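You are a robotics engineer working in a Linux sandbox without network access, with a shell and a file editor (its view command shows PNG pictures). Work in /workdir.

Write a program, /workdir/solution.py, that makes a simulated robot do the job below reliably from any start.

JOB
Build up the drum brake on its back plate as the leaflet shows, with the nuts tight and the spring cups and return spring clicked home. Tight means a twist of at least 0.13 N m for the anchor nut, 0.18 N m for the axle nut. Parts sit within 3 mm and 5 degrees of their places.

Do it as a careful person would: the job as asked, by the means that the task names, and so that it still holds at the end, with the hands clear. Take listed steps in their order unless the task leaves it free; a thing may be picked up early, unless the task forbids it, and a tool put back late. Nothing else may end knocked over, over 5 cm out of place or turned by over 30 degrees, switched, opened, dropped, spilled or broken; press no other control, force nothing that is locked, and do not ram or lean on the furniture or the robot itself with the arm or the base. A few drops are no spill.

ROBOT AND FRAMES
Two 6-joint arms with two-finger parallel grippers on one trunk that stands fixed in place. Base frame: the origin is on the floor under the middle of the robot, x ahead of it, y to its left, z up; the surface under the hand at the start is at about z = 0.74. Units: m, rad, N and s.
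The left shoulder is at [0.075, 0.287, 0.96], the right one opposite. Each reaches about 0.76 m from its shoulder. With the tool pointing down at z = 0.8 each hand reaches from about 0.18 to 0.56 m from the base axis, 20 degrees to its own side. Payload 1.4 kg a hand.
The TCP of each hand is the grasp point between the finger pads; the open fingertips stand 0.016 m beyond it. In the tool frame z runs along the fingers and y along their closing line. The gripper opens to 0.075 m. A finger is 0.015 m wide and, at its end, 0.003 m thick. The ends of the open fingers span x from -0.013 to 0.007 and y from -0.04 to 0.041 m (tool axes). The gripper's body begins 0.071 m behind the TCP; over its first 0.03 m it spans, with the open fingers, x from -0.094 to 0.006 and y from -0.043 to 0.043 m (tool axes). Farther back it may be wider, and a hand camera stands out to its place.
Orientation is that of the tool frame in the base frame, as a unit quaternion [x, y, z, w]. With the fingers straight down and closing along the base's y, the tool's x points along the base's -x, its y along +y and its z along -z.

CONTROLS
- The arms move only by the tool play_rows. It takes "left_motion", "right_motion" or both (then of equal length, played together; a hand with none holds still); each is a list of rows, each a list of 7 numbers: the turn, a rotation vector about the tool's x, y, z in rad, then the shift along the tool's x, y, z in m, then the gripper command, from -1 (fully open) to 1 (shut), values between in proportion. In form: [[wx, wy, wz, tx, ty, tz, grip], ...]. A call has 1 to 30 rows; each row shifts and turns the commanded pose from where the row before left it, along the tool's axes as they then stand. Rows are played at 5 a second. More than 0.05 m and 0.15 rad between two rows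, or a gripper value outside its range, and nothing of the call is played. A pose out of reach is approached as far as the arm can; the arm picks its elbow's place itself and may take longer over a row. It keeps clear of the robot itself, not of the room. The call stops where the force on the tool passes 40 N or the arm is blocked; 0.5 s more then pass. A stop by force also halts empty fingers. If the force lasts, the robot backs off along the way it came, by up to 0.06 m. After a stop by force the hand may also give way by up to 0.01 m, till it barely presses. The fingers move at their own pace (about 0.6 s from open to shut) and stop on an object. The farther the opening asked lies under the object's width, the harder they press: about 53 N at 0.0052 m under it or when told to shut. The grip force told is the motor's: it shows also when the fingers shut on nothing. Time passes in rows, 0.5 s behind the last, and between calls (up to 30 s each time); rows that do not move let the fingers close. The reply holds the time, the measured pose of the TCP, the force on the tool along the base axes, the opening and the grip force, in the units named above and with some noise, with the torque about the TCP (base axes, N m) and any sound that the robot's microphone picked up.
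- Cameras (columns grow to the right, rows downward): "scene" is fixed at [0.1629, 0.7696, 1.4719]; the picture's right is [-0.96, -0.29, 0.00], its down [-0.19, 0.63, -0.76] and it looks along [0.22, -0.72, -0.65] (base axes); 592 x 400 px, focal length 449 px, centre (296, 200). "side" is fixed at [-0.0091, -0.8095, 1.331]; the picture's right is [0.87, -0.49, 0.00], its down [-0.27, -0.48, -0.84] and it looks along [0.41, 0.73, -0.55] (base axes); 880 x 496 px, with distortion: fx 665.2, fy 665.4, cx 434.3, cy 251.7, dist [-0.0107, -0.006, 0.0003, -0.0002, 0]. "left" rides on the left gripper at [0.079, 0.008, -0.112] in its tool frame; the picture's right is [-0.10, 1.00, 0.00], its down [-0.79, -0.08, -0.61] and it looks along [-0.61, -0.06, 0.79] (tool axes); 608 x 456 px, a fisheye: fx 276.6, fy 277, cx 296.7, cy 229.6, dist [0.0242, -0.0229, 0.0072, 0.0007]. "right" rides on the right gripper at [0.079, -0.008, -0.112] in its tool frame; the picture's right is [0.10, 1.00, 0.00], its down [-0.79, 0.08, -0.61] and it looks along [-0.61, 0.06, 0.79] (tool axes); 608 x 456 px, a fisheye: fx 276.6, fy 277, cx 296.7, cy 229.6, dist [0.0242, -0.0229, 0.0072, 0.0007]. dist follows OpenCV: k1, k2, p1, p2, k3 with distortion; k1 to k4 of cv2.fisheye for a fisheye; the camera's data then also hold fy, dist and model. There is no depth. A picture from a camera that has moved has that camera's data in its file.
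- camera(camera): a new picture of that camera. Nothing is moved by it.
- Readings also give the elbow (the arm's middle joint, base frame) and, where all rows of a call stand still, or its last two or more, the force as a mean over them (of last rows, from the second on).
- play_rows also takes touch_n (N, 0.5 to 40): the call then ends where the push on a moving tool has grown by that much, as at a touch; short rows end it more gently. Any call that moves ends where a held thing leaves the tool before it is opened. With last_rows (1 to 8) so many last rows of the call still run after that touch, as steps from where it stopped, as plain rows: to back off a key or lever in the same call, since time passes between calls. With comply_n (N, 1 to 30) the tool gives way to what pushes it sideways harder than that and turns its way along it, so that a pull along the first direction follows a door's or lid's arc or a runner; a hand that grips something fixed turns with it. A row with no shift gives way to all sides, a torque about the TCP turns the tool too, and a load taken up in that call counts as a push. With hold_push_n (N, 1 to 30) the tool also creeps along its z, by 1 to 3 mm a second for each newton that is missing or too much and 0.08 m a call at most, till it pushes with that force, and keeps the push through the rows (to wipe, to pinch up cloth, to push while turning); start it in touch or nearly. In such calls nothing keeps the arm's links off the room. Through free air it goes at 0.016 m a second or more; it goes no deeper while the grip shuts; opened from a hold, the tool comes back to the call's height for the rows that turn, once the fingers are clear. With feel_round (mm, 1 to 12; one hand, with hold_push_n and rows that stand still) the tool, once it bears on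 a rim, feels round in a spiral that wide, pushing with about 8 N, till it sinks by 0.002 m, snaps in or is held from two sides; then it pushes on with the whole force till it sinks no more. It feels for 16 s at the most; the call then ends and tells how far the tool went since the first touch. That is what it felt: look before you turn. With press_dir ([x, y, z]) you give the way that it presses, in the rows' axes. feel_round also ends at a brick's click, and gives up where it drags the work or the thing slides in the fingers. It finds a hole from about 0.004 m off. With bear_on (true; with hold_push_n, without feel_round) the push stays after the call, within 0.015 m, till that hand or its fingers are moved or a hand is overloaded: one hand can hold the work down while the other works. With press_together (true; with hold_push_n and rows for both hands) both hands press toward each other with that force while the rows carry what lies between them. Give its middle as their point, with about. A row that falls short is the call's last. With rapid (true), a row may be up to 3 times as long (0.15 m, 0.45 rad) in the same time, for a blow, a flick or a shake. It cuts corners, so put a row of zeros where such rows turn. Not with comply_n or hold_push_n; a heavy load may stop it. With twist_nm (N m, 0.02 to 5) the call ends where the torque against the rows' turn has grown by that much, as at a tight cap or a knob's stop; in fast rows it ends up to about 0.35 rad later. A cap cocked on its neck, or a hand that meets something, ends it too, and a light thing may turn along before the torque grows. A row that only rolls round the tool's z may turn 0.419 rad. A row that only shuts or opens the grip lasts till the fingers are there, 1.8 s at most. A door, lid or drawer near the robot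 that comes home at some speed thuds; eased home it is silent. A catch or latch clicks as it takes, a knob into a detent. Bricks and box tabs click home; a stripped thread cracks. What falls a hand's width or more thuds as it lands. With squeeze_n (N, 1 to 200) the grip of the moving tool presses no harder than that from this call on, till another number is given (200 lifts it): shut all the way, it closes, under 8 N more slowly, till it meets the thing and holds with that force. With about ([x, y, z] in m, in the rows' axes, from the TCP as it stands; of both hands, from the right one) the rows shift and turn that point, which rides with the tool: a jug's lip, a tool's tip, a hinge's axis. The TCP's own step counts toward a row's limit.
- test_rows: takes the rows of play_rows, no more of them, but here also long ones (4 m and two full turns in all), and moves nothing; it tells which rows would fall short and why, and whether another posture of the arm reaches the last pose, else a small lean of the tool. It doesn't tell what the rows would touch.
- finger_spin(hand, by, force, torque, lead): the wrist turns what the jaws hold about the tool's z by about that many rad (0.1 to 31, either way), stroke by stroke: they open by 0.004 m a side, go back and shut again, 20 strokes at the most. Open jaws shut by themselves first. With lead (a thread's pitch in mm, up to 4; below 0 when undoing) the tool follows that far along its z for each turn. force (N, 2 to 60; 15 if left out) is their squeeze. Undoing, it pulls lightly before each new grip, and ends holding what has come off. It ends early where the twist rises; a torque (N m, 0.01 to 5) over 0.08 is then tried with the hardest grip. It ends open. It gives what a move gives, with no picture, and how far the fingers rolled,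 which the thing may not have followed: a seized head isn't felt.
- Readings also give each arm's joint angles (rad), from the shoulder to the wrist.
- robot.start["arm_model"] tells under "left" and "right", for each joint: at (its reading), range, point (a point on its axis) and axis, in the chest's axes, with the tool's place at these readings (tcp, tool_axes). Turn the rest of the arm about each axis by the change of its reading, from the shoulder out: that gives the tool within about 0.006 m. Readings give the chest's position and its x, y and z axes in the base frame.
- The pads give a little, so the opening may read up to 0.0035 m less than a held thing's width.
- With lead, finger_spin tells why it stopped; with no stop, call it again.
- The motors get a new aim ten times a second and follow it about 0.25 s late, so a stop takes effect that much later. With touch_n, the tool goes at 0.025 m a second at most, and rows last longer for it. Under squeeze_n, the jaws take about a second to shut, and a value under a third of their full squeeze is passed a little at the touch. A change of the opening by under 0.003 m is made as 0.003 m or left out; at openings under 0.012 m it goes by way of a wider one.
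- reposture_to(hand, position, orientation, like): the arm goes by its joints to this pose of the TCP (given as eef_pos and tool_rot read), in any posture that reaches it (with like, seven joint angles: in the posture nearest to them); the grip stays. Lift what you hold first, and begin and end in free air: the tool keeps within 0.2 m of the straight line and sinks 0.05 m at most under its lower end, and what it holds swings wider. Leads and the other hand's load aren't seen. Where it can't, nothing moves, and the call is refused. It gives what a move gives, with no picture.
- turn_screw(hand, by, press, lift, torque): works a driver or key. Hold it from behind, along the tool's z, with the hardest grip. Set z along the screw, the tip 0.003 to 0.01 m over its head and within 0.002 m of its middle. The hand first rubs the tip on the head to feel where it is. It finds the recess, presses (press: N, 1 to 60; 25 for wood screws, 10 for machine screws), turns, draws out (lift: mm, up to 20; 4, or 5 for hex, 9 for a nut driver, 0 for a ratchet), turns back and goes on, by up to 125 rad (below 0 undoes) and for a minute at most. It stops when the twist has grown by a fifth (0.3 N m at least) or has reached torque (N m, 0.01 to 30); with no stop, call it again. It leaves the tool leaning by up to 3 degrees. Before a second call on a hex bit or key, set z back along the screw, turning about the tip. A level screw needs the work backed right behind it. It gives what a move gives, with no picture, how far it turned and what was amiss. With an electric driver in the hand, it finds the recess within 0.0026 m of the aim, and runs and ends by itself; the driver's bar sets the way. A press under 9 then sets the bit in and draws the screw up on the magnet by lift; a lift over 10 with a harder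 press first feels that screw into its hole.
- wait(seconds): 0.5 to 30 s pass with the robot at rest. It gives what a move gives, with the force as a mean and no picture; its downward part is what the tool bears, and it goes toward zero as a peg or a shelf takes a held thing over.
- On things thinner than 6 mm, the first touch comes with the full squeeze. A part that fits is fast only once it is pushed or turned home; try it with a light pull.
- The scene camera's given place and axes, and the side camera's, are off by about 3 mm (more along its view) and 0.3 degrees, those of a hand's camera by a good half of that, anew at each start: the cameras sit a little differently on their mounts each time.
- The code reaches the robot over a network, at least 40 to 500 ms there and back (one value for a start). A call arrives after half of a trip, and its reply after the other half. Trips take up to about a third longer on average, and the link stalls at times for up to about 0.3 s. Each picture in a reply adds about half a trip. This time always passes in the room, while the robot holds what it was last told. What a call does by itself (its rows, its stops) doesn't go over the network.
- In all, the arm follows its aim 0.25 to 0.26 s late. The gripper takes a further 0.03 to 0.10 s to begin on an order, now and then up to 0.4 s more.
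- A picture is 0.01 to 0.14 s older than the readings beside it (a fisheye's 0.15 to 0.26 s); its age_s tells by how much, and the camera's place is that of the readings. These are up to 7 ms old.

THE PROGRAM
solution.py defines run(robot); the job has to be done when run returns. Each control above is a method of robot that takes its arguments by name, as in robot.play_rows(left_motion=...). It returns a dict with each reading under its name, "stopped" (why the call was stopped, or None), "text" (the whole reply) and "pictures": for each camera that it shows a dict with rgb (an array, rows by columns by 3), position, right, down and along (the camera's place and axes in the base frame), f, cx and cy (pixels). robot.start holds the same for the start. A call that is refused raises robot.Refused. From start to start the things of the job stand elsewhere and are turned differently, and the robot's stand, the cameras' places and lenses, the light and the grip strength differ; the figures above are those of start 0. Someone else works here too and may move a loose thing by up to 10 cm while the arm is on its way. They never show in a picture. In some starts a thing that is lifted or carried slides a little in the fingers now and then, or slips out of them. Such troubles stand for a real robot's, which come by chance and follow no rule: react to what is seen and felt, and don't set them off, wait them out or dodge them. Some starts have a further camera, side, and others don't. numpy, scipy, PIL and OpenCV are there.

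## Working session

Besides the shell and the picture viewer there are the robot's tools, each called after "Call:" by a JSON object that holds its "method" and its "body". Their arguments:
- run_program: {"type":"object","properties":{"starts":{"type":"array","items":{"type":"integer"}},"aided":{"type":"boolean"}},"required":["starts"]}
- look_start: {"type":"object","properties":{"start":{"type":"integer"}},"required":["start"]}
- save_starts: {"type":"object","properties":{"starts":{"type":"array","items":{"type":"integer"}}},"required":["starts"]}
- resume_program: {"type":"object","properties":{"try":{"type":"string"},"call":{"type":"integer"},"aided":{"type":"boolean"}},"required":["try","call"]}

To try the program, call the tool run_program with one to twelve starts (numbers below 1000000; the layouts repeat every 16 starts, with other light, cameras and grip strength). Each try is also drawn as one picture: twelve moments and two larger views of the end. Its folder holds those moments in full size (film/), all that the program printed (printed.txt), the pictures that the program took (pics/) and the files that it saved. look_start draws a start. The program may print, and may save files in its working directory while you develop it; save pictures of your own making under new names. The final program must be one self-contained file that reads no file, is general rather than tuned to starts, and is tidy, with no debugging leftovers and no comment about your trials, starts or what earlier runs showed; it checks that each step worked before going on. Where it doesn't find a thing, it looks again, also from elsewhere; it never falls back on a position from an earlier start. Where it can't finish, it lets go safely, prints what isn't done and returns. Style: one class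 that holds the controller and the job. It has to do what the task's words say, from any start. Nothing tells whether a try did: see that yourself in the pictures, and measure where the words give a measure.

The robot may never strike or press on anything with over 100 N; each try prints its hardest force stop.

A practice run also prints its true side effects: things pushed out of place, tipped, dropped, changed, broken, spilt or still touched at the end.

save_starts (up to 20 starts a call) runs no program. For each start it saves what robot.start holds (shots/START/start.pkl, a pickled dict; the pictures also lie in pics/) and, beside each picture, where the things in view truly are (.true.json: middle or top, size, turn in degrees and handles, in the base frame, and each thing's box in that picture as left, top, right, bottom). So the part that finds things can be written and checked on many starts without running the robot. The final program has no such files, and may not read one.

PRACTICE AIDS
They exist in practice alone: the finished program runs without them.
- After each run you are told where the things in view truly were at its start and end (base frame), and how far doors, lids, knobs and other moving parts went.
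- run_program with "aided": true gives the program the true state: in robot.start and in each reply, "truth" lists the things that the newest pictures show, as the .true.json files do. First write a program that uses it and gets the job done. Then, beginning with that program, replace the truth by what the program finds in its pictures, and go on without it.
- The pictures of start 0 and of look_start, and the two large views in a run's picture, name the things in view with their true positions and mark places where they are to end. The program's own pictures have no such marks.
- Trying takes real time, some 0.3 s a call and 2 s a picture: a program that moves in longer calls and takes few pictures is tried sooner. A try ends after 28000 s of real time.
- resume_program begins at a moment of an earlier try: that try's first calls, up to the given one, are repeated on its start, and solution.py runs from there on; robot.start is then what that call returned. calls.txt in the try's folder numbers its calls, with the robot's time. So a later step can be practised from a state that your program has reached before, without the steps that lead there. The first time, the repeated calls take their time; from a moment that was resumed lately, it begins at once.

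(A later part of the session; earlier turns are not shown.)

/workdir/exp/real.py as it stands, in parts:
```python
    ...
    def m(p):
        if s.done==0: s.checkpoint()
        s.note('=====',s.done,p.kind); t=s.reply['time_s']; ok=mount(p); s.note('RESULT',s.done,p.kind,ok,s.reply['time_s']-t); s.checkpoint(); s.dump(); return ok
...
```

```bash
cd /workdir; ls runs/027_start117/pics | head -5; cat src/60_find.py
```

```text
000_left.json
000_left.png
000_right.json
000_right.png
000_scene.json
    # ------------------------------------------------------------------ finding the parts

    def body(self, kind, pose):
        return Record(kind=kind, shape=self.shapes[kind], pose=pose, score=0.0, seen=False, odds={})

    def middle(self, body):
        return self.carry(body.pose, body.shape.centre)

    def lowest(self, body):
        return (self.carry(body.pose, body.shape.balls[:, :3])[:, 2] - body.shape.balls[:, 3]).min()

    def laid(self, kind, turn, spot, floor):
        """A part with that turn and its middle over a spot, standing on a level floor."""
        body = self.body(kind, self.frame(turn=turn))
        body.pose[:3, 3] = np.r_[spot[:2] - self.middle(body)[:2], floor - self.lowest(body)]
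        return body

    def rest_turns(self, kind, step, tilts=None):
        """The turns in which a part may lie, a step of yaw (degrees) apart."""
        traits, turns = KINDS[kind], []
        for tilt in [tilt for tilt in tilts or traits.rests if tilt <= 90 or not traits.reversible]:
            span = (180 if traits.reversible and tilt == 90 else 360) if tilt % 180 else 360 / (traits.order or 360)
            turns += [self.spin(2, yaw * DEG) @ self.spin(1, tilt * DEG) for yaw in np.arange(0, span - 0.1, step)]
        return turns

    def clearest(self, views, body, count):
        """The views that show most of a body, and largest."""
        points, others = self.carry(body.pose, body.shape.balls[::len(body.shape.balls) // 16, :3]), self.obstacles(body)
        ranked = []
        for view in views:
            sight = view.pose[:3, 3] - self.middle(body)
            if np.linalg.norm(sight) < 0.55:
                seen = self.sample(view.free, self.project(view, points), cv2.INTER_NEAREST) > 0
                seen[seen] = ~self.hidden(others, points[seen] + UP * 2 * MM, view.pose[:3, 3]) if seen.any() else []
                if seen.mean() > 0.4:
                    ranked.append((seen.mean() ** 2 * sight[2] / np.linalg.norm(sight) ** 3, view))
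        return [view for _, view in sorted(ranked, key=lambda entry: -entry[0])[:count]]

    def refine(self, body, views, shift, rise, tilt, yaw, reaches, others=()):
        """Fits a body's pose to views, within the given spreads."""
        found = self.fit([body], views, self.frame(self.middle(body)), np.array([shift, shift, rise, tilt, tilt, yaw]), reaches, others)
        body.pose, body.score, body.amount = found.move @ body.pose, found.score, found.amount
        return body

    def edge_maps(self, views):
        """The edges of the views laid on level planes, 10 mm apart, as maps of edge direction."""
        x0, x1, y0, y1 = WORK_AREA
        size = round((x1 - x0) / MAP_CELL), round((y1 - y0) / MAP_CELL)
        maps, cover = np.zeros((7, *size, 2), np.float32), np.full(size, 0.2, np.float32)
        coarse = np.stack(np.meshgrid(np.linspace(x0, x1, 70), np.linspace(y0, y1, 130), [self.table_height()], indexing="ij"), -1)[:, :, 0]
        for view in views:
            eye, field = view.pose[:3, 3], self.edge_fields(view).direction
            view.fields = None
            rows, columns = np.nonzero(np.hypot(field[..., 0], field[..., 1]) > 0.3)
            strength = field[rows, columns, 0] + 1j * field[rows, columns, 1]
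            pixels, normal = np.c_[columns, rows].astype(float), np.angle(strength) / 2
            rays, next_rays = (self.sight_lines(view, at) for at in (pixels, pixels + np.c_[np.sin(normal), -np.cos(normal)]))
            steep = rays[:, 2] < -0.5
            slopes, next_slopes = (ray[steep, :2] / -ray[steep, 2:] for ray in (rays, next_rays))
            step = (next_slopes - slopes) @ [1, 1j]
            votes = np.abs(strength[steep]) * step ** 2 / np.abs(step) * rays[steep, 2] ** 4
            for level, layer in enumerate(maps):
                drop = eye[2] - self.table_height() - level * 10 * MM
                cells = np.round((eye[:2] + slopes * drop - [x0, y0]) / MAP_CELL).astype(int)
                inside = np.all((cells >= 0) & (cells < size), axis=1)
                np.add.at(layer, tuple(cells[inside].T), np.c_[votes.real, votes.imag][inside] * drop / MAP_CELL)
            cosine = (eye - coarse)[..., 2] / np.linalg.norm(eye - coarse, axis=-1)
            seen = self.sample(view.free, self.project(view, coarse), cv2.INTER_NEAREST) * (cosine > 0.5) * cosine ** 4
            cover += cv2.resize(seen, size[::-1])
        return [np.clip(cv2.GaussianBlur(layer, (0, 0), 1.3) / cover[..., None], -0.5, 0.5) for layer in maps]

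    def sweep(self, maps, bodies, count, allowed=None):
        """Slides each of the bodies over the edge maps; gives those that match best, moved to their places."""
        x0, _, y0, _ = WORK_AREA
        best, which = np.full(maps[0].shape[:2], -1.0, np.float32), np.zeros(maps[0].shape[:2], int)
        for number, body in enumerate(bodies):
            middle = self.middle(body)
            points, directions, _ = self.contour(body, middle + UP * 50)
            shown = ~self.hidden([body], points, middle + UP * 50) & (np.abs(directions[:, 2]) < 0.5)
            votes = (directions[:, :2] @ [1, 1j]) ** 2 / shown.sum()
            cells = np.round((points - middle)[:, :2] / MAP_CELL).astype(int)
            levels = np.clip(np.round((points[:, 2] - self.table_height()) / (10 * MM)), 0, 6).astype(int)
            half, total = np.abs(cells).max(0), 0
            for level in np.flatnonzero(np.bincount(levels[shown]) > 0.15 * shown.sum()):
                kernel, chosen = np.zeros((*(2 * half + 1), 2), np.float32), shown & (levels == level)
                np.add.at(kernel, tuple((cells[chosen] + half).T), np.c_[votes.real, votes.imag][chosen])
                total = total + cv2.matchTemplate(np.pad(maps[level], [half[[0, 0]], half[[1, 1]], (0, 0)]), kernel, cv2.TM_CCORR)
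            which[total > best] = number
            best = np.maximum(best, total)
        peaks = np.argwhere(best >= cv2.dilate(best, np.ones((9, 9))))
        peaks = [peak for peak in peaks[np.argsort(-best[tuple(peaks.T)])] if allowed is None or allowed(peak * MAP_CELL + [x0, y0])]
        found = []
        for peak in peaks[:count]:
            body = bodies[which[tuple(peak)]]
            found.append(self.body(body.kind, self.frame((*(peak * MAP_CELL + [x0, y0] - self.middle(body)[:2]), 0)) @ body.pose))
        return found

    def find_boards(self, views, maps):
        """Places the two boards, and has the arms' models agree with them."""
        self.boards = []
        for side, kind in zip(SIDES, ("left board", "right board")):
            trials = [self.laid(kind, (0, 0, yaw * DEG), np.zeros(2), self.table_height()) for yaw in np.arange(-12, 12.1, 1.5)]
            trials = self.sweep(maps, trials, 3, lambda spot: 0.2 < side * (spot[1] - self.plate.pose[1, 3]) < 0.4)
            for trial in trials:
                self.refine(trial, self.clearest(views, trial, 5), 5 * MM, 0.01 * MM, 0, 0.02, (4, 3, 2, 1.2))
            self.boards.append(max(trials, key=lambda trial: trial.score - 3 * abs((trial.pose - self.plate.pose)[0, 3])))
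            self.note("board", self.boards[-1].score, self.twist(self.inverse(self.plate.pose) @ self.boards[-1].pose) * 1000)  #dev
            self.forget_fields(views)
        for _ in range(2):
            sightings = [self.sight_plate(view, 4, boards=self.boards) for view in views]
            self.sightings = [sighting for sighting in sightings if sighting]
            self.forget_fields(views)
            self.calibrate_arms(self.sightings, False)
            for view in views:
                self.repose(view)
            for board in self.boards:
                self.refine(board, self.clearest(views, board, 7), 5 * MM, 0.01 * MM, 0, 0.02, (2, 1.2))
                self.forget_fields(views)
                self.note("board", board.score, self.twist(self.inverse(self.plate.pose) @ board.pose) * 1000)  #dev
        self.anchor(views)

    def anchor(self, views):
        """Corrects the views' poses by the plate and the boards in them."""
        for view in views:
            sighting = self.sight_plate(view, boards=self.boards)
            view.pose, view.fields = self.plate.pose @ sighting.camera if sighting else view.pose, None

    @staticmethod
    def forget_fields(views):
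        for view in views:
            view.fields = None

    def fit_large(self, bodies, views):
        """The bodies that the views show, fitted from rough places."""
        fits = []
        for body in bodies:
            chosen = self.clearest(views, body, 4)
            if chosen:
                for reaches in ((7, 5, 3), (3, 2, 1.2, 0.8)):
                    self.refine(body, chosen, 8 * MM, 10 * MM, 0.08, 0.08, reaches, self.obstacles())
                body.score += np.mean([self.stain_score(self.close_up_of(view, body, 0, self.obstacles()), body) for view in chosen[:2]])
                fits.append(body)
                self.note("large", body.kind, self.middle(body), body.score)  #dev
            self.forget_fields([view for view in views if not any(view is other for other in chosen)])
        return fits

    def find_large(self, kind, views, maps):
        """Fits of a large part at the likeliest places for it."""
        fits = []
        for floor in {"link": (1.2,), "camshaft": (0, 1)}.get(kind, (0.7,)):
            trials = [self.laid(kind, turn, np.zeros(2), self.table_height() + floor * BOARD_HEIGHT) for turn in self.rest_turns(kind, 5)]
            fits += self.fit_large(self.sweep(maps, trials, 5, self.open_ground), views)
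        return fits

    def find_standing(self, kind, views, spots):
        """Fits of a part that stands on its end at one of the spots."""
        return self.fit_large([self.laid(kind, turn, spot, spot[2] - 7 * MM) for _, spot in spots if self.open_ground(spot)
                               for turn in self.rest_turns(kind, 45, (0,))], views)

    def open_ground(self, spot):
        """Whether a spot lies clear of the plate's stand and the leaflet."""
        point = np.r_[spot[:2], self.table_height() + 0.01]
        return np.linalg.norm(point - self.plate.pose[:3, 3]) > 0.11 and self.distance([self.surroundings], point[None])[0] > 5 * MM

    def red_streaks(self, views):
        """The long red streaks in the views, the clearest first: view, place and bearing."""
        streaks = []
        for view in views:
            red, green, blue = np.moveaxis(cv2.GaussianBlur(view.rgb, (0, 0), 0.8) + 4.0, -1, 0)
            mask = ((red > 1.7 * np.maximum(green, blue)) & (red > 40) & (view.free > 0)).astype(np.uint8)
            mask = cv2.morphologyEx(cv2.morphologyEx(mask, cv2.MORPH_CLOSE, np.ones((3, 3))), cv2.MORPH_OPEN, np.ones((6, 6)))
            _, labels, stats, _ = cv2.connectedComponentsWithStats(mask)
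            for label in 1 + np.flatnonzero(stats[1:, cv2.CC_STAT_AREA] > 150):
                rays, eye = self.sight_lines(view, np.argwhere(labels == label)[:, ::-1]), view.pose[:3, 3]
                height = self.table_height() + 0.015
                for _ in range(2):
                    points = eye + rays * (height - eye[2]) / np.minimum(rays[:, 2:], -0.1)
                    height = self.floor_under(points.mean(0)[None], [self.plate, *self.boards, *self.mounted])[0] + 8 * MM
                axes = np.linalg.eigh(np.cov(points[:, :2].T))[1].T[::-1]
                low, high = np.percentile(points[:, :2] @ axes.T, (1, 99), axis=0)
                if 0.04 < (high - low)[0] < 0.17 and (high - low)[1] < 0.035 and rays[:, 2].mean() < -0.5:
                    spot = np.r_[(low + high) / 2 @ axes, points[0, 2]]
                    whole = np.exp(-((high - low)[0] / 0.015 - 5.5) ** 2) + 0.3
                    streaks.append((-rays[:, 2].mean() * whole / np.linalg.norm(spot - eye), view, spot, np.arctan2(*axes[0, ::-1])))
        return [streak[1:] for streak in sorted(streaks, key=lambda streak: -streak[0])]

    def find_return_spring(self, views):
        """The return spring fitted to the clearest red streak, in the roll that two views bear out best; as a list."""
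        for view, spot, bearing in self.red_streaks(views)[:2]:
            body = self.body("return spring", self.frame(spot, self.spin(2, bearing + np.pi / 2)))
            close_up = self.close_up_of(view, body, 0.02, self.obstacles())
            self.slide(close_up, body, 0.03)
            if self.align(close_up, body, (0.01, 0.01, 0.02, 0.05, 0.05, 0.1), blurs=(6, 4, 3, 2)) > 0.7:
                chosen = [view] + self.clearest([other for other in views if other is not view], body, 1)
                fits = [self.fit_apart(self.body(body.kind, body.pose @ self.frame(turn=Y * roll)), chosen, 0, 0.01, 0.012)
                        for roll in np.arange(0, 360, 24) * DEG]
                self.note("spring", np.array([fit.score for fit in fits]) * 100 - 50)  #dev
                return [self.rested(self.fit_apart(max(fits, key=lambda fit: fit.score), chosen, 0.1, 0.01, 0.012))]
        return []

    def rested(self, body):
        """Pitches and lowers the return spring a little, so that it lies on the table, a board or the blocks on it."""
        points, middle, options = self.carry(body.pose, body.shape.balls[:, :3]), self.middle(body), []
        along = body.pose[:3, 1] * [1, 1, 0] / np.linalg.norm(body.pose[:2, 1])
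        pitches = np.arange(-12, 12.1, 0.5) * DEG
        for stands in (0, 0.02):
            gaps = points[:, 2] - body.shape.balls[:, 3] - self.floor_under(points, self.boards, stands)
            drops = (gaps + np.outer(pitches, (points - middle) @ along)).min(1)
            options.append((abs(drops.max()) + 0.03 * abs(pitches[drops.argmax()]), drops.max(), pitches[drops.argmax()]))
        change, drop, pitch = min(options)
        if change < 0.01:
            body.pose = self.frame(middle - UP * drop, np.cross(along, UP) * pitch) @ self.frame(-middle) @ body.pose
        return body

    def snap(self, body, view, span, ways=(X, Y, 0.4 * Z)):
        """Shifts a body within a span, along the ways by their length, to where it matches a view best; gives how well."""
        edges, middle = self.visible_edges(view, [body]), self.middle(body)
        if edges.weights.sum() < 8:
            return 0.0
        match, shift = self.best_shifts(view, edges, span * view.lens.fx / np.linalg.norm(middle - view.pose[:3, 3]))[0]
        slopes = (self.project(view, middle + np.multiply(ways, MM)) - self.project(view, middle)).T / MM
        body.pose[:3, 3] += np.linalg.pinv(slopes, 0.2) @ shift @ np.array(ways)
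        return match / (edges.weights.sum() + 10)

    def colour_near(self, view, spot):
        rings = np.vstack([self.arc(radius) for radius in (2.5, 5, 7.5)]) * MM
        red, green, blue = self.sample(view.rgb, self.project(view, spot + np.c_[rings, np.zeros(len(rings))])).T + 4.0
        shares = {"red": np.mean(red > 1.65 * np.maximum(green, blue)), "blue": np.mean(blue > 1.45 * red),
                  "brass": np.mean((blue < 0.42 * red) & (green > 0.6 * red)), "grey": 0.2}
        return max(shares, key=shares.get)

    def blobs(self, views, near=None, radius=ROAMING, shade=1):
        """Places, anywhere or near a point, where something small and not yet known stands out from its ground; the plainest first.

        It does so by its tint, or by being lighter (shade 1) or darker (shade -1)."""
        near, radius = (np.zeros(3), 1.2) if near is None else (near, radius)
        x0, x1, y0, y1 = np.clip(WORK_AREA, *[np.repeat(near[:2], 2) + side * (radius + 0.03) for side in (-1, 1)])
        known = self.obstacles()
        grid = np.stack(np.meshgrid(np.arange(x0, x1, MAP_CELL), np.arange(y0, y1, MAP_CELL), [0.0], indexing="ij"), -1)[:, :, 0]
        grid[..., 2] = self.floor_under(grid, [self.plate, *self.boards, *self.mounted]) + 7 * MM
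        total, cover = np.zeros(grid.shape[:2]), np.zeros(grid.shape[:2])
        for view in views:
            eye = view.pose[:3, 3]
            cosine = (eye - grid)[..., 2] / np.linalg.norm(eye - grid, axis=-1)
            seen = cosine > 0.62
            pixels = self.project(view, grid[seen])
            size = int(0.024 * view.lens.fx / (eye[2] - self.table_height())) * 2 + 1
            red, green, blue = np.moveaxis(np.log(cv2.GaussianBlur(view.rgb, (0, 0), 0.8) + 10.0), -1, 0)
            tint, light = (np.clip(image, 0, 255).astype(np.uint8) for image in ((blue - red) * 80 + 160, green * 70 - 150))
            odd = np.maximum(np.abs(tint - cv2.medianBlur(tint, size).astype(np.float32)) - 5,
                             0.6 * shade * (light - cv2.medianBlur(light, size).astype(np.float32)) - 10)
            weight = np.zeros(seen.shape)
            weight[seen] = self.sample(view.free & (1 - self.silhouettes(view, known)), pixels, cv2.INTER_NEAREST)
            weight *= cosine ** 5 / (eye[2] - self.table_height()) ** 2
            total[seen] += weight[seen] * self.sample(np.clip(odd / 20, 0, 1), pixels)
            cover += weight
        odd = cv2.GaussianBlur(total / (cover + 0.5), (0, 0), 2.2)
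        odd -= cv2.GaussianBlur(odd, (0, 0), 5) * 0.7
        self.odd = odd  #dev
        peaks = (odd >= cv2.dilate(odd, np.ones((7, 7)))) & (odd > BLOB_FLOOR) & (np.linalg.norm((grid - near)[..., :2], axis=-1) < radius)
        peaks[peaks] = self.distance([self.surroundings], grid[peaks]) > 5 * MM
        order = np.argsort(-odd[peaks])
        return list(zip(odd[peaks][order], grid[peaks][order]))

    def floor_under(self, points, bodies, stands=0.0):
        """The height of the table, or of the bodies' broad level faces and their stands up to a height, under each point."""
        floor = np.full(points.shape[:-1], self.table_height())
        for body in bodies:
            for prism in body.shape.prisms:
                if prism.radius > 0.06 and prism.high - prism.low < 0.013 or prism.high < stands:
                    over = self.outline_distance(prism, self.carry(self.inverse(body.pose), points * [1, 1, 0] + UP * body.pose[2, 3])) < 0
                    floor[over] = np.maximum(floor[over], body.pose[2, 3] + prism.high)
        return floor

    def silhouettes(self, view, bodies):
        """A mask of the bodies in a view, with a thin margin, but without the broad faces that things may lie on."""
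        mask = np.zeros_like(view.free)
        for body in bodies:
            loose = any(body is other for other in self.loose)
            patches = [] if body.shape.prisms else [ball[:3] + ball[3] * np.vstack([np.eye(3), -np.eye(3)]) for ball in body.shape.balls]
            for prism in body.shape.prisms:
                if loose or prism.radius < 0.06:
                    low, high = (np.c_[prism.loops[0], np.full(len(prism.loops[0]), level)] for level in (prism.low, prism.high))
                    patches += [high, *np.stack([low, high, np.roll(high, 1, 0), np.roll(low, 1, 0)], 1)]
            if patches:
                pixels = self.project(view, self.carry(body.pose, np.vstack(patches))).round().astype(np.int32)
                for patch in np.split(pixels, np.cumsum([len(patch) for patch in patches])[:-1]):
                    cv2.fillPoly(mask, [patch if body.shape.prisms else cv2.convexHull(patch)], 1)
        return cv2.dilate(mask, np.ones((5, 5)))

    def guesses(self, view, spot, kinds, by_stain, tilts=None):
        """For the likeliest kinds and ways of lying, the best match near a spot in one view, by stain or by edges."""
        close_ups = {colour: self.close_up(view, spot, colour, 0.05, self.obstacles()) for colour in {KINDS[kind].colour for kind in kinds}}
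        trials, best = [], {}
        for kind in kinds:
            span = max(0.01, 0.4 * (self.shapes[kind].high - self.shapes[kind].low).max())
            for turn in self.rest_turns(kind, 30 if tilts else 20, tilts):
                body = self.grounded(self.laid(kind, turn, spot, 0))
                body.pose[:3, 3] += self.along_sight(view, spot, self.middle(body)[2]) - self.middle(body)
                match = self.slide(close_ups[KINDS[kind].colour], body, span) - 0.55 if by_stain else self.snap(body, view, span)
                trials.append((match, (kind, round(turn[2, 2], 1)), body))
        for match, manner, body in sorted(trials, key=lambda trial: -trial[0]):
            if match > 0:
                best.setdefault(manner, body)
        for body in best.values():
            body.pose[:3, 3] += self.along_sight(view, self.middle(body), self.middle(self.grounded(body))[2]) - self.middle(body)
        return list(best.values())[:6]

    @staticmethod
    def along_sight(view, point, height):
        sight = point - view.pose[:3, 3]
        return point + sight * (height - point[2]) / sight[2]

    def find_small(self, views, spot, kinds):
        """Rival fits of small parts near a spot, best first."""
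        chosen = self.clearest(views, self.laid("cup", np.eye(3), spot, spot[2] - 7 * MM), 2)
        if not chosen:
            return []
        colour = self.colour_near(chosen[0], spot)
        on_wood = spot[2] < self.plate.pose[2, 3]
        rivals = self.guesses(chosen[0], spot, [kind for kind in kinds if KINDS[kind].colour == colour], on_wood or colour != "grey")
        return sorted((self.fit_apart(body, chosen, 0, 2 * MM, 8 * MM) for body in rivals), key=lambda body: -body.score)
```

```bash
cd /workdir; cat src/70_plan.py; cat src/65_stock.py | sed -n 1,200p
```

```text
    # ------------------------------------------------------------------ planning grips

    def strain(self, hand, poses, opening, bodies, load=None):
        """How near each tool pose comes to the joints' limits, a straight elbow and other things; infinite where it can't be taken."""
        joints = self.solve(hand, poses)
        slack = (self.slack(hand, joints) - 0.04) / 0.25
        strain, reached = np.full(len(poses), np.inf), slack > 0
        if reached.any():
            room, fingers = self.gaps(hand, joints[reached], opening, bodies, load, 0.014, alone=True)
            shares = np.array([slack[reached], room[:, fingers].min(1) / 0.005, (room[:, ~fingers].min(1) - 0.0015) / 0.01])
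            lean = self.tilt(poses[reached])
            total = (np.maximum(1 - shares, 0) ** 2).sum(0) + 0.5 * (lean - 10 * DEG) ** 2 + 0.04 * joints[reached, 5] ** 2
            total += 2 * poses[reached, 2, 1] ** 2 + 1.5 * np.maximum(1 - (joints[reached, 2] - JOINT_LOW[2]) / 0.36, 0) ** 2
            strain[reached] = np.where(shares.min(0) > 0, total, np.inf)
        return strain

    def pinch_poses(self, part, point, direction, width, along):
        """The tool poses that pinch a part at a point, closing nearly level, at every tilt."""
        point, direction = self.carry(part.pose, np.multiply(point, MM)), part.pose[:3, :3] @ direction
        if along:
            closings = [direction] if abs(direction[2]) < 0.3 else []
        elif abs(direction[2]) > 0.99:
            closings = self.spin(2, np.arange(0, np.pi, 15 * DEG))[:, :, 0]
        else:
            level = np.cross(direction, UP) / np.linalg.norm(direction[:2])
            leans = np.arange(-36, 37, 12) * DEG if part.kind == "return spring" else [0]
            closings = [level * np.cos(lean) + np.cross(direction, level) * np.sin(lean) for lean in leans]
        turns = [np.zeros((0, 3, 3))]
        for closing in (*closings, *np.negative(closings)):
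            down = (closing * closing[2] - UP) / np.linalg.norm(closing[:2])
            turns.append(np.c_[np.cross(closing, down), closing, down] @ self.spin(1, -TILTS))
        turns = np.concatenate(turns)
        poses = self.frames(point - turns @ PAD, turns)
        floor = self.floor_under(point[None], [self.plate, *self.boards])[0]
        poses[:, 2, 3] += np.clip(floor + 1.5 * MM - self.tip_height(poses), 0, 5 * MM)
        fingers = self.finger_balls((width + 3) * MM)
        centres = fingers[:, :3] @ np.swapaxes(turns, 1, 2) + poses[:, None, :3, 3]
        return poses[(self.distance([part], centres, 0.015) - fingers[:, 3]).min(1, initial=1) > 0]

    def tip_height(self, poses):
        """How high the lowest point of the fingers is."""
        tips = self.finger_balls(0)[:20]
        return (poses[:, 2, :3] @ tips[:, :3].T - tips[:, 3]).min(1) + poses[:, 2, 3]

    @staticmethod
    def lifted(poses, up, back=0.0):
        """The tool poses moved up, and back against their heading."""
        moved = poses.copy()
        moved[..., :3, 3] += UP * up + np.cross(UP, poses[..., :3, 1]) * back
        return moved

    def can_rise(self, hand, poses, opening, bodies, back=0.0):
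        """Whether the hand has the reach and the room to go up from each pose: straight, or at first slanting back."""
        free = np.ones(len(poses), bool)
        for up, share in ((0.013, 0.5), (0.026, 1), (0.05, 1), (0.075, 1)) if back else ((0.03, 0),):
            joints = self.solve(hand, self.lifted(poses, up, back * share))
            free &= self.slack(hand, joints) > 0.02
            if free.any():
                free[free] = self.gaps(hand, joints[free], opening, bodies, limit=0.005, alone=True)[0].min(1) > MM
        return free

    def pinch_strains(self, hand, poses, width, bodies, slants):
        """For each pose, the least strain with which the fingers close on a width, and the opening and slant that go with it."""
        spares, shut = np.array([18, 12, 7]) * MM, self.strain(hand, poses, width, bodies)
        backs, strains = np.full(len(poses), np.inf), np.full((3, len(poses)), np.inf)
        for back in slants:
            unsure = np.flatnonzero(np.isfinite(shut) & np.isinf(backs))
            backs[unsure[self.can_rise(hand, poses[unsure], width + spares[-1], bodies, back)]] = back
        free = np.isfinite(backs)
        for row, spare, toll in zip(strains, spares, (0, 0.25, 0.8)):
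            row[free] = np.maximum(shut[free], self.strain(hand, poses[free], width + spare, bodies)) + toll + 30 * backs[free]
        return strains.min(0), width + spares[strains.argmin(0)], backs

    def headroom(self, part, point, flat):
        """How high the fingertips may stay and still grip a part: under its top, or under the axis of one that could roll out."""
        if part.kind == "return spring" or abs(part.pose[2, 2]) < 0.7 and not flat:
            return self.carry(part.pose, np.multiply(point, MM))[2] - 3.5 * MM
        return self.carry(part.pose, part.shape.balls[:, :3])[:, 2].max() - 4 * MM

    def staleness(self, poses):
        """How much harder each tool pose counts for being like one that has been tried for this place already."""
        return 0.6 * sum(np.exp(-(((poses - pose) * [1, 1, 1, 15]) ** 2).sum((-2, -1)) / 0.3) for pose in self.spent) ** 1.5

    def picks(self, part, nudges=NUDGES[:1], pinches=None):
        """The ways in which either hand can take a part, the easiest first."""
        picks, others, points = [], self.obstacles(part), self.carry(part.pose, part.shape.balls[:, :3])
        slants = SLANTS[1:] if self.floor_under(points, [self.plate]).max() > points[:, 2].max() else SLANTS
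        for (point, direction, width, along), hand in product(pinches or PINCHES[part.kind], self.hands):
            plain, best = self.pinch_poses(part, point, direction, width, along), {}
            room = np.maximum(self.headroom(part, point, along and direction[2]) - self.tip_height(plain), 0.1 * MM) / MM
            for ahead, up in (*nudges, *[(0, HIGH_PINCH)] * (part.kind == "roller")):
                if up == HIGH_PINCH:
                    picks, best = picks + list(best.values()), {}
                tolls = (ahead / 6) ** 2 + 0.05 * up + 1.2 * (up / room) ** 2
                worth = [k for k in np.flatnonzero(up <= room) if k not in best or best[k].strain > tolls[k] + 0.9]
                poses = plain[worth]
                poses[:, :3, 3] += (np.cross(poses[:, :3, 1], UP) * ahead + UP * up) * MM
                for k, pose, strain, opening, back in zip(worth, poses, *self.pinch_strains(hand, poses, width * MM, others, slants)):
                    if strain + tolls[k] < (best[k].strain if k in best else np.inf):
                        best[k] = Record(hand=hand, pose=pose, grip=self.inverse(pose) @ part.pose, width=width * MM,
                                         opening=opening, back=back, strain=strain + tolls[k])
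            picks += best.values()
        for pick in picks:
            pick.strain += self.staleness(pick.pose)
        return sorted(picks, key=lambda pick: pick.strain)

    def likenesses(self, kind):
        """The moves of a part onto itself."""
        traits = KINDS[kind]
        order = 24 if traits.order in (0, 6) else traits.order
        moves = self.frames(np.zeros(3), self.spin(2, np.arange(order) * 2 * np.pi / order))
        flip = self.frame(2 * self.shapes[kind].centre[2] * UP, (np.pi, 0, 0))
        return np.concatenate([moves, moves @ flip]) if traits.reversible else moves

    def best_mount(self, hand, grip, width, place, bodies):
        """The easiest way to bring a held part to its place: strain, the part's pose, and the height at which to let go."""
        seats = place.pose @ self.likenesses(place.kind)
        poses = seats @ self.inverse(grip)
        usable = self.slack(hand, self.solve(hand, self.frame(UP * (place.levels[0] + 0.012)) @ poses)) > 0.02
        best = np.inf, None, 0.0
        for drop in place.drops if usable.any() else ():
            toll = 3.2 * ((drop - place.drops[0]) / place.levels[-1]) ** 2
            if toll < best[0]:
                strains = self.strain(hand, self.frame(UP * drop) @ poses[usable], width + 4 * MM, bodies) + toll
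                strains += self.staleness(poses[usable])
                best = min(best, (strains.min(), seats[usable][strains.argmin()], drop), key=lambda entry: entry[0])
        strain, seat, drop = best
        holder, seated = Record(**{**vars(hand), "grip": grip, "width": width}), Record(**{**vars(place), "pose": seat})
        cramped = seat is not None and place.lean and not self.sweeps(holder, seated, place.levels[0])
        return strain + 1.5 * bool(cramped), seat, drop

    def direct_pick(self, part, picks, place, least):
        """The least strain with which a part goes straight to its place, and the pick for it, if there is one under that."""
        best, tried, bodies = None, {}, self.obstacles(part)
        for pick in picks:
            if pick.strain < least:
                alike = pick.grip[:3, 2] if KINDS[part.kind].order in (0, 6) else pick.grip[:3, :3].ravel()
                key = (pick.hand.name, pick.width, *np.round(alike, 2), *np.round(pick.grip[:3, 3], 3))
                if key not in tried:
                    tried[key] = self.best_mount(pick.hand, pick.grip, pick.width, place, bodies)[0]
                if pick.strain + tried[key] < least:
                    best, least = pick, pick.strain + tried[key]
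        return least, best

    def berths(self, part, turn, bodies):
        """The poses, of a part so turned and then at any yaw, in which it has room and level ground to itself."""
        x, y = np.meshgrid(np.arange(-0.15, 0.141, 0.02), np.arange(-0.38, 0.381, 0.02))
        spots = self.carry(self.plate.pose, np.c_[x.ravel(), y.ravel(), np.zeros(x.size)])
        spots[:, 2] = self.floor_under(spots, [self.plate, *self.boards])
        spots = spots[(spots[:, 0] > 0.285) & (spots[:, 2] < self.plate.pose[2, 3] - 0.02)]
        spots = spots[self.distance(bodies, spots + UP * 11 * MM) > 9 * MM]
        laid = self.laid(part.kind, turn, np.zeros(2), 0)
        outline = self.carry(laid.pose, laid.shape.balls[::len(laid.shape.balls) // 40, :3]) * [1, 1, 0]
        if "shoe" not in part.kind:
            outline = np.vstack([outline, np.c_[self.arc(22)[::9] * MM, np.zeros(13)]])
        moves = self.frames(spots[:, None], self.spin(2, np.arange(0, 360, 15) * DEG)).reshape(-1, 4, 4)
        points = outline @ np.swapaxes(moves[:, :3, :3], 1, 2) + moves[:, None, :3, 3]
        level = np.abs(self.floor_under(points, [self.plate, *self.boards]) - points[..., 2]).max(1) < 2 * MM
        roomy = self.distance(bodies, points[level] + UP * 11 * MM, 0.01).min(1, initial=1) > 9 * MM
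        return moves[level][roomy] @ laid.pose

    def resting(self, kind, turn):
        """The tilt into which a part drops from a turn on level ground, and the angle that it drops through."""
        traits = KINDS[kind]
        tilt = np.arccos(np.clip(abs(turn[2, 2]) if traits.reversible else turn[2, 2], -1, 1)) / DEG
        rest = min(traits.rests, key=lambda rest: abs(rest - tilt))
        askew = np.arcsin(min(abs(turn[2, 1]), 1)) / DEG if traits.order in (1, 2) else 0
        return rest, max(abs(rest - tilt) * (3 if kind == "camshaft" and rest == 0 else 1), askew)

    def set_downs(self, part, picks, place, steepest=24):
        """Ways to pick a part and put it down nearer upright, or handier for mounting; the most promising first."""
        bodies, options, order = self.obstacles(part), {}, KINDS[part.kind].order
        for pick in picks:
            for tilt in TILTS if abs(pick.pose[2, 1]) < 0.1 else ():
                rest, fall = self.resting(part.kind, self.tool_turn(0, tilt) @ pick.grip[:3, :3])
                cost = pick.strain + (fall / 12) ** 2 + max(abs(tilt - 5 * DEG) / DEG - 35, 0) / 8
                if fall < steepest:
                    options.setdefault((rest, pick.hand.name), []).append((cost, pick, tilt))
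        nearest = self.nearer_hand(place)
        for (rest, _), entries in sorted(options.items(), key=lambda item: item[0][0] + min(entry[0] for entry in item[1])):
            for _, pick, tilt in sorted(entries, key=lambda entry: entry[0])[:3]:
                seats = self.berths(part, self.tool_turn(0, tilt) @ pick.grip[:3, :3], bodies)
                poses = seats @ self.inverse(pick.grip)
                strains = self.strain(pick.hand, self.frame(UP * 2 * MM) @ poses, pick.width + 10 * MM, bodies)
                free = np.flatnonzero(np.isfinite(strains))
                strains[free[~self.can_rise(pick.hand, poses[free], pick.width + 10 * MM, bodies)]] = np.inf
                strains += np.abs(np.linalg.norm(poses[:, :2, 3] - nearest.shoulder[:2], axis=1) - 0.36) * 6
                if order in (1, 2) and rest == 0:
                    strains -= 0.5 * np.cos(order * (self.heading(seats) - self.heading(place.pose)))
                for _ in range(3):
                    if np.isfinite(strains).any():
                        index = strains.argmin()
                        yield pick, seats[index], self.settled(self.body(part.kind, seats[index]), rest)
                        strains[np.abs((poses - poses[index]) * [1, 1, 1, 6]).max((1, 2)) < 0.4] = np.inf
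                        strains[np.abs(seats[:, 2, 3] - seats[index, 2, 3]) < BOARD_HEIGHT / 2] += 2

    def settled(self, part, rest):
        """A part after it has dropped into a rest tilt."""
        axis = part.pose[:3, 2] * (np.sign(part.pose[2, 2] + 1e-9) if KINDS[part.kind].reversible else 1)
        hinge = np.cross(UP, axis) / (np.linalg.norm(axis[:2]) + 1e-9)
        turn = self.frame(turn=hinge * (rest * DEG - np.arccos(np.clip(axis[2], -1, 1))))[:3, :3] @ part.pose[:3, :3]
        return self.laid(part.kind, turn, self.middle(part), self.lowest(part))

    def hangings(self, part, picks):
        """Ways to lay the return spring across its two blocks, where it rolls upright by itself."""
        hung = self.body(part.kind, self.boards[0].pose @ self.frame(np.add(SPRING_BLOCKS, (0, 0, RING_WIRE - RING_RISE)) * MM))
        rolls = np.arange(-120, 121, 10) * DEG
        rises = (RING_RISE * (1 - np.cos(rolls) + np.abs(np.sin(rolls)))) * MM
        seats = hung.pose @ self.frames(np.c_[-RING_RISE * MM * np.sin(rolls), 0 * rolls, rises], self.spin(1, rolls))
        seats = np.concatenate([seats, seats @ self.frame(turn=(0, 0, np.pi))])
        options = []
        for pick in picks[:60]:
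            strains = self.strain(pick.hand, seats @ self.inverse(pick.grip), pick.width + 10 * MM, self.obstacles(part))
            strains += pick.strain + np.tile(rolls, 2) ** 2
            options.append((strains.min(), pick, seats[strains.argmin()]))
        for strain, pick, seat in sorted(options, key=lambda option: option[0])[:1]:
            if np.isfinite(strain):
                yield pick, seat, hung

    def plan(self, part, picks, place, detours, least=np.inf):
        """An easy way to mount a part, or the easiest: its strain, the first pick, and where to put the part down in between."""
        (least, pick), seat, loose = self.direct_pick(part, picks, place, least), None, self.loose
        if detours and least > EASY_STRAIN:
            moves = self.set_downs(part, picks, place)
            if part.kind == "return spring":
                moves = chain(self.hangings(part, picks), (move for move in moves if move[2].pose[2, 2] < 0.9))
            for first, berth, result in islice(moves, 12 // detours):
                self.loose = [body for body in loose if body is not part]
                strain, onward, _ = self.plan(result, self.picks(result), place, detours - 1, least - DETOUR_STRAIN)
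                self.loose = loose
                if onward:
                    least, pick, seat = strain + DETOUR_STRAIN, first, berth
                if least < EASY_STRAIN or onward and detours > 1:
                    break
        return least, pick, seat

    def best_plan(self, part, place):
        """The first pick on the way to mount a part, and where to put it down in between (None: nowhere)."""
        picks = self.picks(part, NUDGES)
        plans = (self.plan(part, picks, place, detours) for detours in (1, 2))
        return next((plan[1:] for plan in plans if plan[1]), (None, None))

    def rough_plan(self, part, place):
        """A pinch from any side and a berth for a small part that leans or lies so far off that no proper pinch can be had."""
        points, ways = part.shape.balls[:, :3] / MM, self.spin(2, np.arange(0, 180, 7.5) * DEG)[:, :, 0] @ part.pose[:3, :3]
        pinches = [(part.shape.centre / MM, way, np.ptp(points @ way), ALONG) for way in ways]
        picks = [] if part.kind in LARGE else self.picks(part, NUDGES + NEAR_NUDGES, pinches)
        for pick in picks:
            pick.strain += (pick.width + max(self.tip_height(pick.pose[None])[0] - self.middle(part)[2] + 3 * MM, 0)) / (3 * MM)
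        return next(self.set_downs(part, picks, place, 50), (None, None))[:2]

    # ------------------------------------------------------------------ keeping stock

    def lacking(self):
        """The kinds of which not all are mounted yet."""
        return [kind for kind, traits in KINDS.items() if sum(part.kind == kind for part in self.mounted) < traits.count]

    def take_stock(self, views, kinds, near=None):
        """Adds to the loose parts what the views show besides them: large parts of the kinds, and any small ones."""
        kinds = [kind for kind in LARGE if kind in kinds and not any(part.kind == kind and part.seen for part in self.loose)]
        maps, count = self.edge_maps(views) if kinds else None, 32 if near is None else 8
        self.add_large([fit for kind in kinds for fit in (
            self.find_return_spring(views) if kind == "return spring" else self.find_large(kind, views, maps))])
        self.add_small(views, self.blobs(views, near)[:count])
        if "camshaft" in kinds and not any(part.kind == "camshaft" and part.score > 0.2 for part in self.loose):
            self.add_large(self.find_standing("camshaft", views, self.blobs(views, near, shade=-1)[:count]))
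        self.forget_fields(views)
        for part in self.loose:  #dev
            if not part.seen and (near is None or np.linalg.norm(self.middle(part) - near) < ROAMING): self.note("stock", part.kind, self.middle(part), np.arccos(min(1, part.pose[2, 2])) / DEG, {k: round(float(v), 2) for k, v in part.odds.items()})  #dev

    def add_large(self, fits):
        """Adds the best good fit of each kind to the loose parts."""
        added = set()
        for fit in sorted(fits, key=lambda fit: -fit.score):
            if fit.score > 0.2 and fit.kind not in added and not any(self.overlap(fit, part) for part in self.loose):
                fit.odds = {fit.kind: fit.score}
                self.loose.append(fit)
                added.add(fit.kind)

    def overlap(self, body, other):
        """Whether two fits claim the same room."""
        points = self.carry(body.pose, body.shape.balls[::3, :3])
        return np.mean(self.distance([other], points) < 3 * MM) > 0.35

    def add_small(self, views, blobs):
        """Adds what lies at each blob to the loose parts, with the odds of its being each kind."""
        for _, spot in blobs:
            rivals = self.find_small(views, spot, self.small_kinds()) if self.distance(self.loose, spot[None])[0] > 5 * MM else []
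            for rival in rivals:
                rival.score -= np.clip(abs(self.lowest(rival) - self.lowest(self.grounded(rival))) / MM - 5, 0, 10) * 0.02
            if rivals:
                best = max(rivals, key=lambda rival: rival.score)
                best.odds = {rival.kind: rival.score for rival in sorted(rivals, key=lambda rival: rival.score)}
                if best.score > 0.08 and not any(self.overlap(best, part) for part in self.loose):
                    self.loose.append(best)
            if sum(view.fields is not None for view in views) > 8:
                self.forget_fields(views)

    def approach(self, hand, body, side):
        """Brings the hand's camera close to a body, from one side of the line from the shoulder; tells whether it could."""
        point, size = self.middle(body), np.linalg.norm(body.shape.high - body.shape.low)
        turns, tilts, backs, depths = (grid.ravel() for grid in np.meshgrid(
            np.arange(-10, 61, 10) * DEG, np.arange(0, 46, 5) * DEG, (0.02, 0.04), np.array([0.04, 0.06, 0.09]) + 0.25 * size))
        axes = self.tool_turn(np.arctan2(*(point - hand.shoulder)[1::-1]) + side * turns, tilts)
        poses = self.frames(point - np.einsum("nij,nj->ni", axes, np.c_[backs, 0 * backs, depths]), axes)
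        eyes, bodies = poses[:, :3] @ hand.mount[:, 3], self.obstacles()
        costs = sum(self.strain(hand, self.frame(-UP * sag) @ poses, hand.opening, [*bodies, body]) for sag in (0, 0.012))
        costs += np.linalg.norm(eyes - point, axis=1) * 12 + np.abs(turns - 40 * DEG)
        points = self.carry(body.pose, body.shape.balls[::9, :3]) + UP * 3 * MM
        usable = np.argsort(costs)[:min(np.isfinite(costs).sum(), 150)]
        for index in usable:
            costs[index] += 4 * self.hidden(self.obstacles(body), points, eyes[index]).mean()
        if len(usable):
            self.travel(hand, poses[min(usable, key=costs.__getitem__)], exact=False)
        return len(usable) > 0

    def inspect(self, part):
        """Takes a close look at a listed part from two sides, and lists instead what is there."""
        hand = self.nearer_hand(part)
        self.park(self.other(hand))
        self.tag = "inspect " + part.kind  #dev
        self.open_to(hand, FULL_OPENING)
        return self.examine(part, [self.look(hand) for side in SIDES if self.approach(hand, part, side)])

    def examine(self, part, views):
        """Replaces a listed part by what close views show at its place, and looks round there if it has gone."""
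        point = self.middle(part)
        self.loose = [other for other in self.loose if other is not part and (
            other.seen or other.kind in LARGE or np.linalg.norm(self.middle(other) - point) > 0.02)]
        if not views:
            return []
        rivals = self.large_rivals(part, views) if part.kind in LARGE else []
        if part.kind == "camshaft" or not any(rival.score > 0.25 for rival in rivals):
            near = [(np.linalg.norm(spot - point) * 10 - odd, spot) for odd, spot in self.blobs(views, point, 0.035)]
            rivals += self.small_rivals(views, min(near, key=lambda entry: entry[0], default=(0, point))[1])
        rivals.sort(key=lambda rival: -rival.score)
        found = [rival for rival in rivals[:1] if rival.score > 0.22]
        for other in found:
            other.seen, other.odds = True, {other.kind: 1.0}
            other.rivals = " ".join("%s/%.0f:%.2f" % (r.kind, np.arccos(np.clip(r.pose[2, 2], -1, 1)) / DEG, r.score) for r in rivals[1:4])  #dev
            self.note("inspected", other.kind, self.middle(other), np.arccos(min(1, other.pose[2, 2])) / DEG, other.score, other.rivals)  #dev
        self.loose += found
        if part.odds.get(part.kind, 0) > 0.3 and not any(other.kind in part.odds for other in found):
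            self.take_stock(views, [part.kind], point)
        self.forget_fields(views)
        return found

    def grounded(self, body):
        """The body, set down on what is under it; flat parts may lie on the boards' stands."""
        points, flat = self.middle(body)[None], body.kind in ("link", "washer")
        if flat or "shoe" in body.kind:
            points = self.carry(body.pose, body.shape.balls[::3, :3]) * 0.85 + points * 0.15
        floor = np.percentile(self.floor_under(points, [self.plate, *self.boards, *self.mounted], 0.01 * flat), 88)
        return self.body(body.kind, self.frame(UP * (floor - self.lowest(body))) @ body.pose)

    def fit_apart(self, body, views, tilt, rise=1.3 * MM, leeway=3.5 * MM):
        """A body fitted to each view by itself, at the mean of the fits; it scores less where they disagree."""
        fits, others = [], self.obstacles()
        for view in views:
            fits.append(self.home_in(fits[-1] if fits else body, view, leeway + 4 * MM, rise, tilt, others))
        middles, weights = np.array([self.middle(fit) for fit in fits]), [max(fit.score, 0.05) ** 2 for fit in fits]
        turn = Rotation.from_matrix([fit.pose[:3, :3] for fit in fits]).mean(weights).as_matrix()
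        mean = self.body(body.kind, self.frame(np.average(middles, 0, weights) - turn @ body.shape.centre, turn))
        mean.score = np.mean([fit.score for fit in fits]) - 20 * max(np.linalg.norm(np.ptp(middles, axis=0)) - leeway, 0)
        mean.fits = fits  #dev
        return mean

    def large_rivals(self, part, views):
        """Close fits of a large part and of what it may have been mistaken for, lying level or as it was seen."""
        if part.kind == "return spring":
            return self.find_return_spring(views)
        trials, rivals = [part], []
        if "shoe" in part.kind:
            trials.append(self.body("left shoe" if part.kind == "right shoe" else "right shoe", part.pose @ self.frame(turn=(0, 0, np.pi))))
        for trial in trials:
            level = self.grounded(self.settled(trial, self.resting(trial.kind, trial.pose[:3, :3])[0]))
            rivals += [self.fit_apart(level, views, 0), self.fit_apart(trial, views, 0.05, 3 * MM)]
            rivals[-1].score -= 0.05
        return rivals

    def small_rivals(self, views, spot, tried=()):
        """Close fits of the small parts of the colours seen at a spot, at rest or else leaning on something."""
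        colours = {self.colour_near(view, spot) for view in views}.difference(tried)
        kinds = [kind for kind in self.small_kinds() if KINDS[kind].colour in colours]
        rivals = []
        for by_stain, tilts, enough in ((True, None, 1), (False, None, 0.3), (True, (25, 55, 125, 155), 0.48)):
            if not any(rival.score > enough for rival in rivals):
                for order in (views, views[::-1])[:len(views)]:
                    for guess in self.guesses(order[0], spot, kinds, by_stain, tilts):
                        rivals.append(self.fit_apart(guess, order, 0.25, 3 * MM) if tilts else self.fit_apart(guess, order, 0))
                        rivals[-1].score -= 0.06 * bool(tilts)
        if rivals and not tried:
            rivals += self.small_rivals(views, self.middle(max(rivals, key=lambda rival: rival.score)), colours)
        return rivals

    def small_kinds(self):
        return [kind for kind in self.lacking() if kind not in LARGE or kind == "camshaft"]

    def promise(self, part, place):
        """How likely a listed part is to be one for a place, and how handy; any unsure small part of its colour may be."""
        alike = not part.seen and KINDS[part.kind].colour == KINDS[place.kind].colour and {part.kind, place.kind} <= {*self.small_kinds()}
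        odds = part.odds.get(place.kind, part.score - 0.4 if alike and part.score > 0.25 else -np.inf)
        return (odds + 0.2 * (part.kind == place.kind) + 0.1 * abs(part.pose[2, 2]) * (1 + (odds > 0.25))
                - 0.3 * np.linalg.norm(self.middle(part) - place.pose[:3, 3]))

    def fetch(self, place, shunned):
        """Finds a loose part for a place and makes sure of it from close by; looks over the table again if need be."""
        for patience, side in ((6, 1), (5, -1), (8, 0)):
            for _ in range(patience):
                likely = [part for part in self.loose if self.promise(part, place) > -1 and not any(part is other for other in shunned)]
                if not likely:
                    break
                part = max(likely, key=lambda part: self.promise(part, place))
                for found in [part] if part.seen else self.inspect(part):
                    if found.kind == place.kind:
                        return found
            if side:
                views = self.resurvey(side)
                self.loose = [part for part in self.loose if part.seen and (side > 0 and part.score > 0.35 or any(part is other for other in shunned))]
                self.take_stock(views, self.lacking())
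        return None

    def resurvey(self, side):
        """New pictures of the table, from lower down and from one side."""
        self.tag = "resurvey"  #dev
        views = []
        for hand in self.hands:
            self.park(self.other(hand))
            self.open_to(hand, 0.0)
            for x, out in PATCHES:
                patch = self.body("patch", self.plate.pose @ self.frame((x, -hand.side * out, 0)))
                views += [self.look(hand)] if self.approach(hand, patch, side) else []
        self.anchor(views)
        return views
```

```bash
cd /workdir; cat tmp/z.py; cat tools/ck.py; python - <<'E'
import cv2,numpy as np,glob
a=cv2.imread(glob.glob('runs/027_start117/pics/002_scene.png')[0]) if glob.glob('runs/027_start117/pics/002_scene.png') else None
print(sorted(glob.glob('runs/027_start117/pics/*scene.png')))
fs=sorted(glob.glob('runs/027_start117/pics/*scene.png'))
im=np.hstack([cv2.imread(f) for f in fs[:2]]); cv2.imwrite('tmp/m.png',cv2.resize(im,None,fx=1.4,fy=1.4))
E
ls runs/027_start119 | head -30; ls runs/027_start119/pics | wc -l
```

```text
# z.py RUN half x y z(plate frame mm) n...
import sys; sys.path.insert(0,'/workdir/tools')
from runs import *
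run='runs/'+sys.argv[1]; half=float(sys.argv[2]); p=np.array(list(map(float,sys.argv[3:6])))*MM; ns=list(map(int,sys.argv[6:]))
K=[k['n'] for k in pickle.load(open(run+'/state.pkl','rb'))['kept']]; ns=[min(K,key=lambda k:abs(k-n)) for n in ns]
J,V,T=loadrun(run,repose=False,only=lambda k:k['n'] in ns); ims=[]
for v in V:
    im=zoom(J,v,J.carry(J.plate.pose,p) if not os.environ.get('ABS') else p,half/1000,int(os.environ.get('PX',300))).copy(); cv2.putText(im,'%d %s'%(v.n,v.tag),(3,14),0,.5,(0,0,255),1); ims.append(im)
c=int(os.environ.get('C',4)); ims+=[ims[0]*0]*(-len(ims)%c if len(ims)>c else 0); cv2.imwrite('tmp/m.png',np.vstack([np.hstack(ims[i:i+c]) for i in range(0,len(ims),c)]))
# load a checkpoint offline: J=ck('021_start93',513)
import sys; sys.path.insert(0,'/workdir/tools')
from runs import *
def ck(run,n):
    J=Job(Stub())
    class U(pickle.Unpickler):
        def persistent_load(_,k): return J.shapes[k]
    d,extra=U(open('/workdir/runs/%s/ck%d.pkl'%(run,n),'rb')).load(); vars(J).update(d); return J
['runs/027_start117/pics/000_scene.png', 'runs/027_start117/pics/002_scene.png']
calls.txt
ck135.pkl
ck175.pkl
ck243.pkl
ck276.pkl
ck469.pkl
ck62.pkl
ck98.pkl
film
film.png
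log.txt
pics
printed.txt
replies.txt
solution.py
state.pkl
308
```

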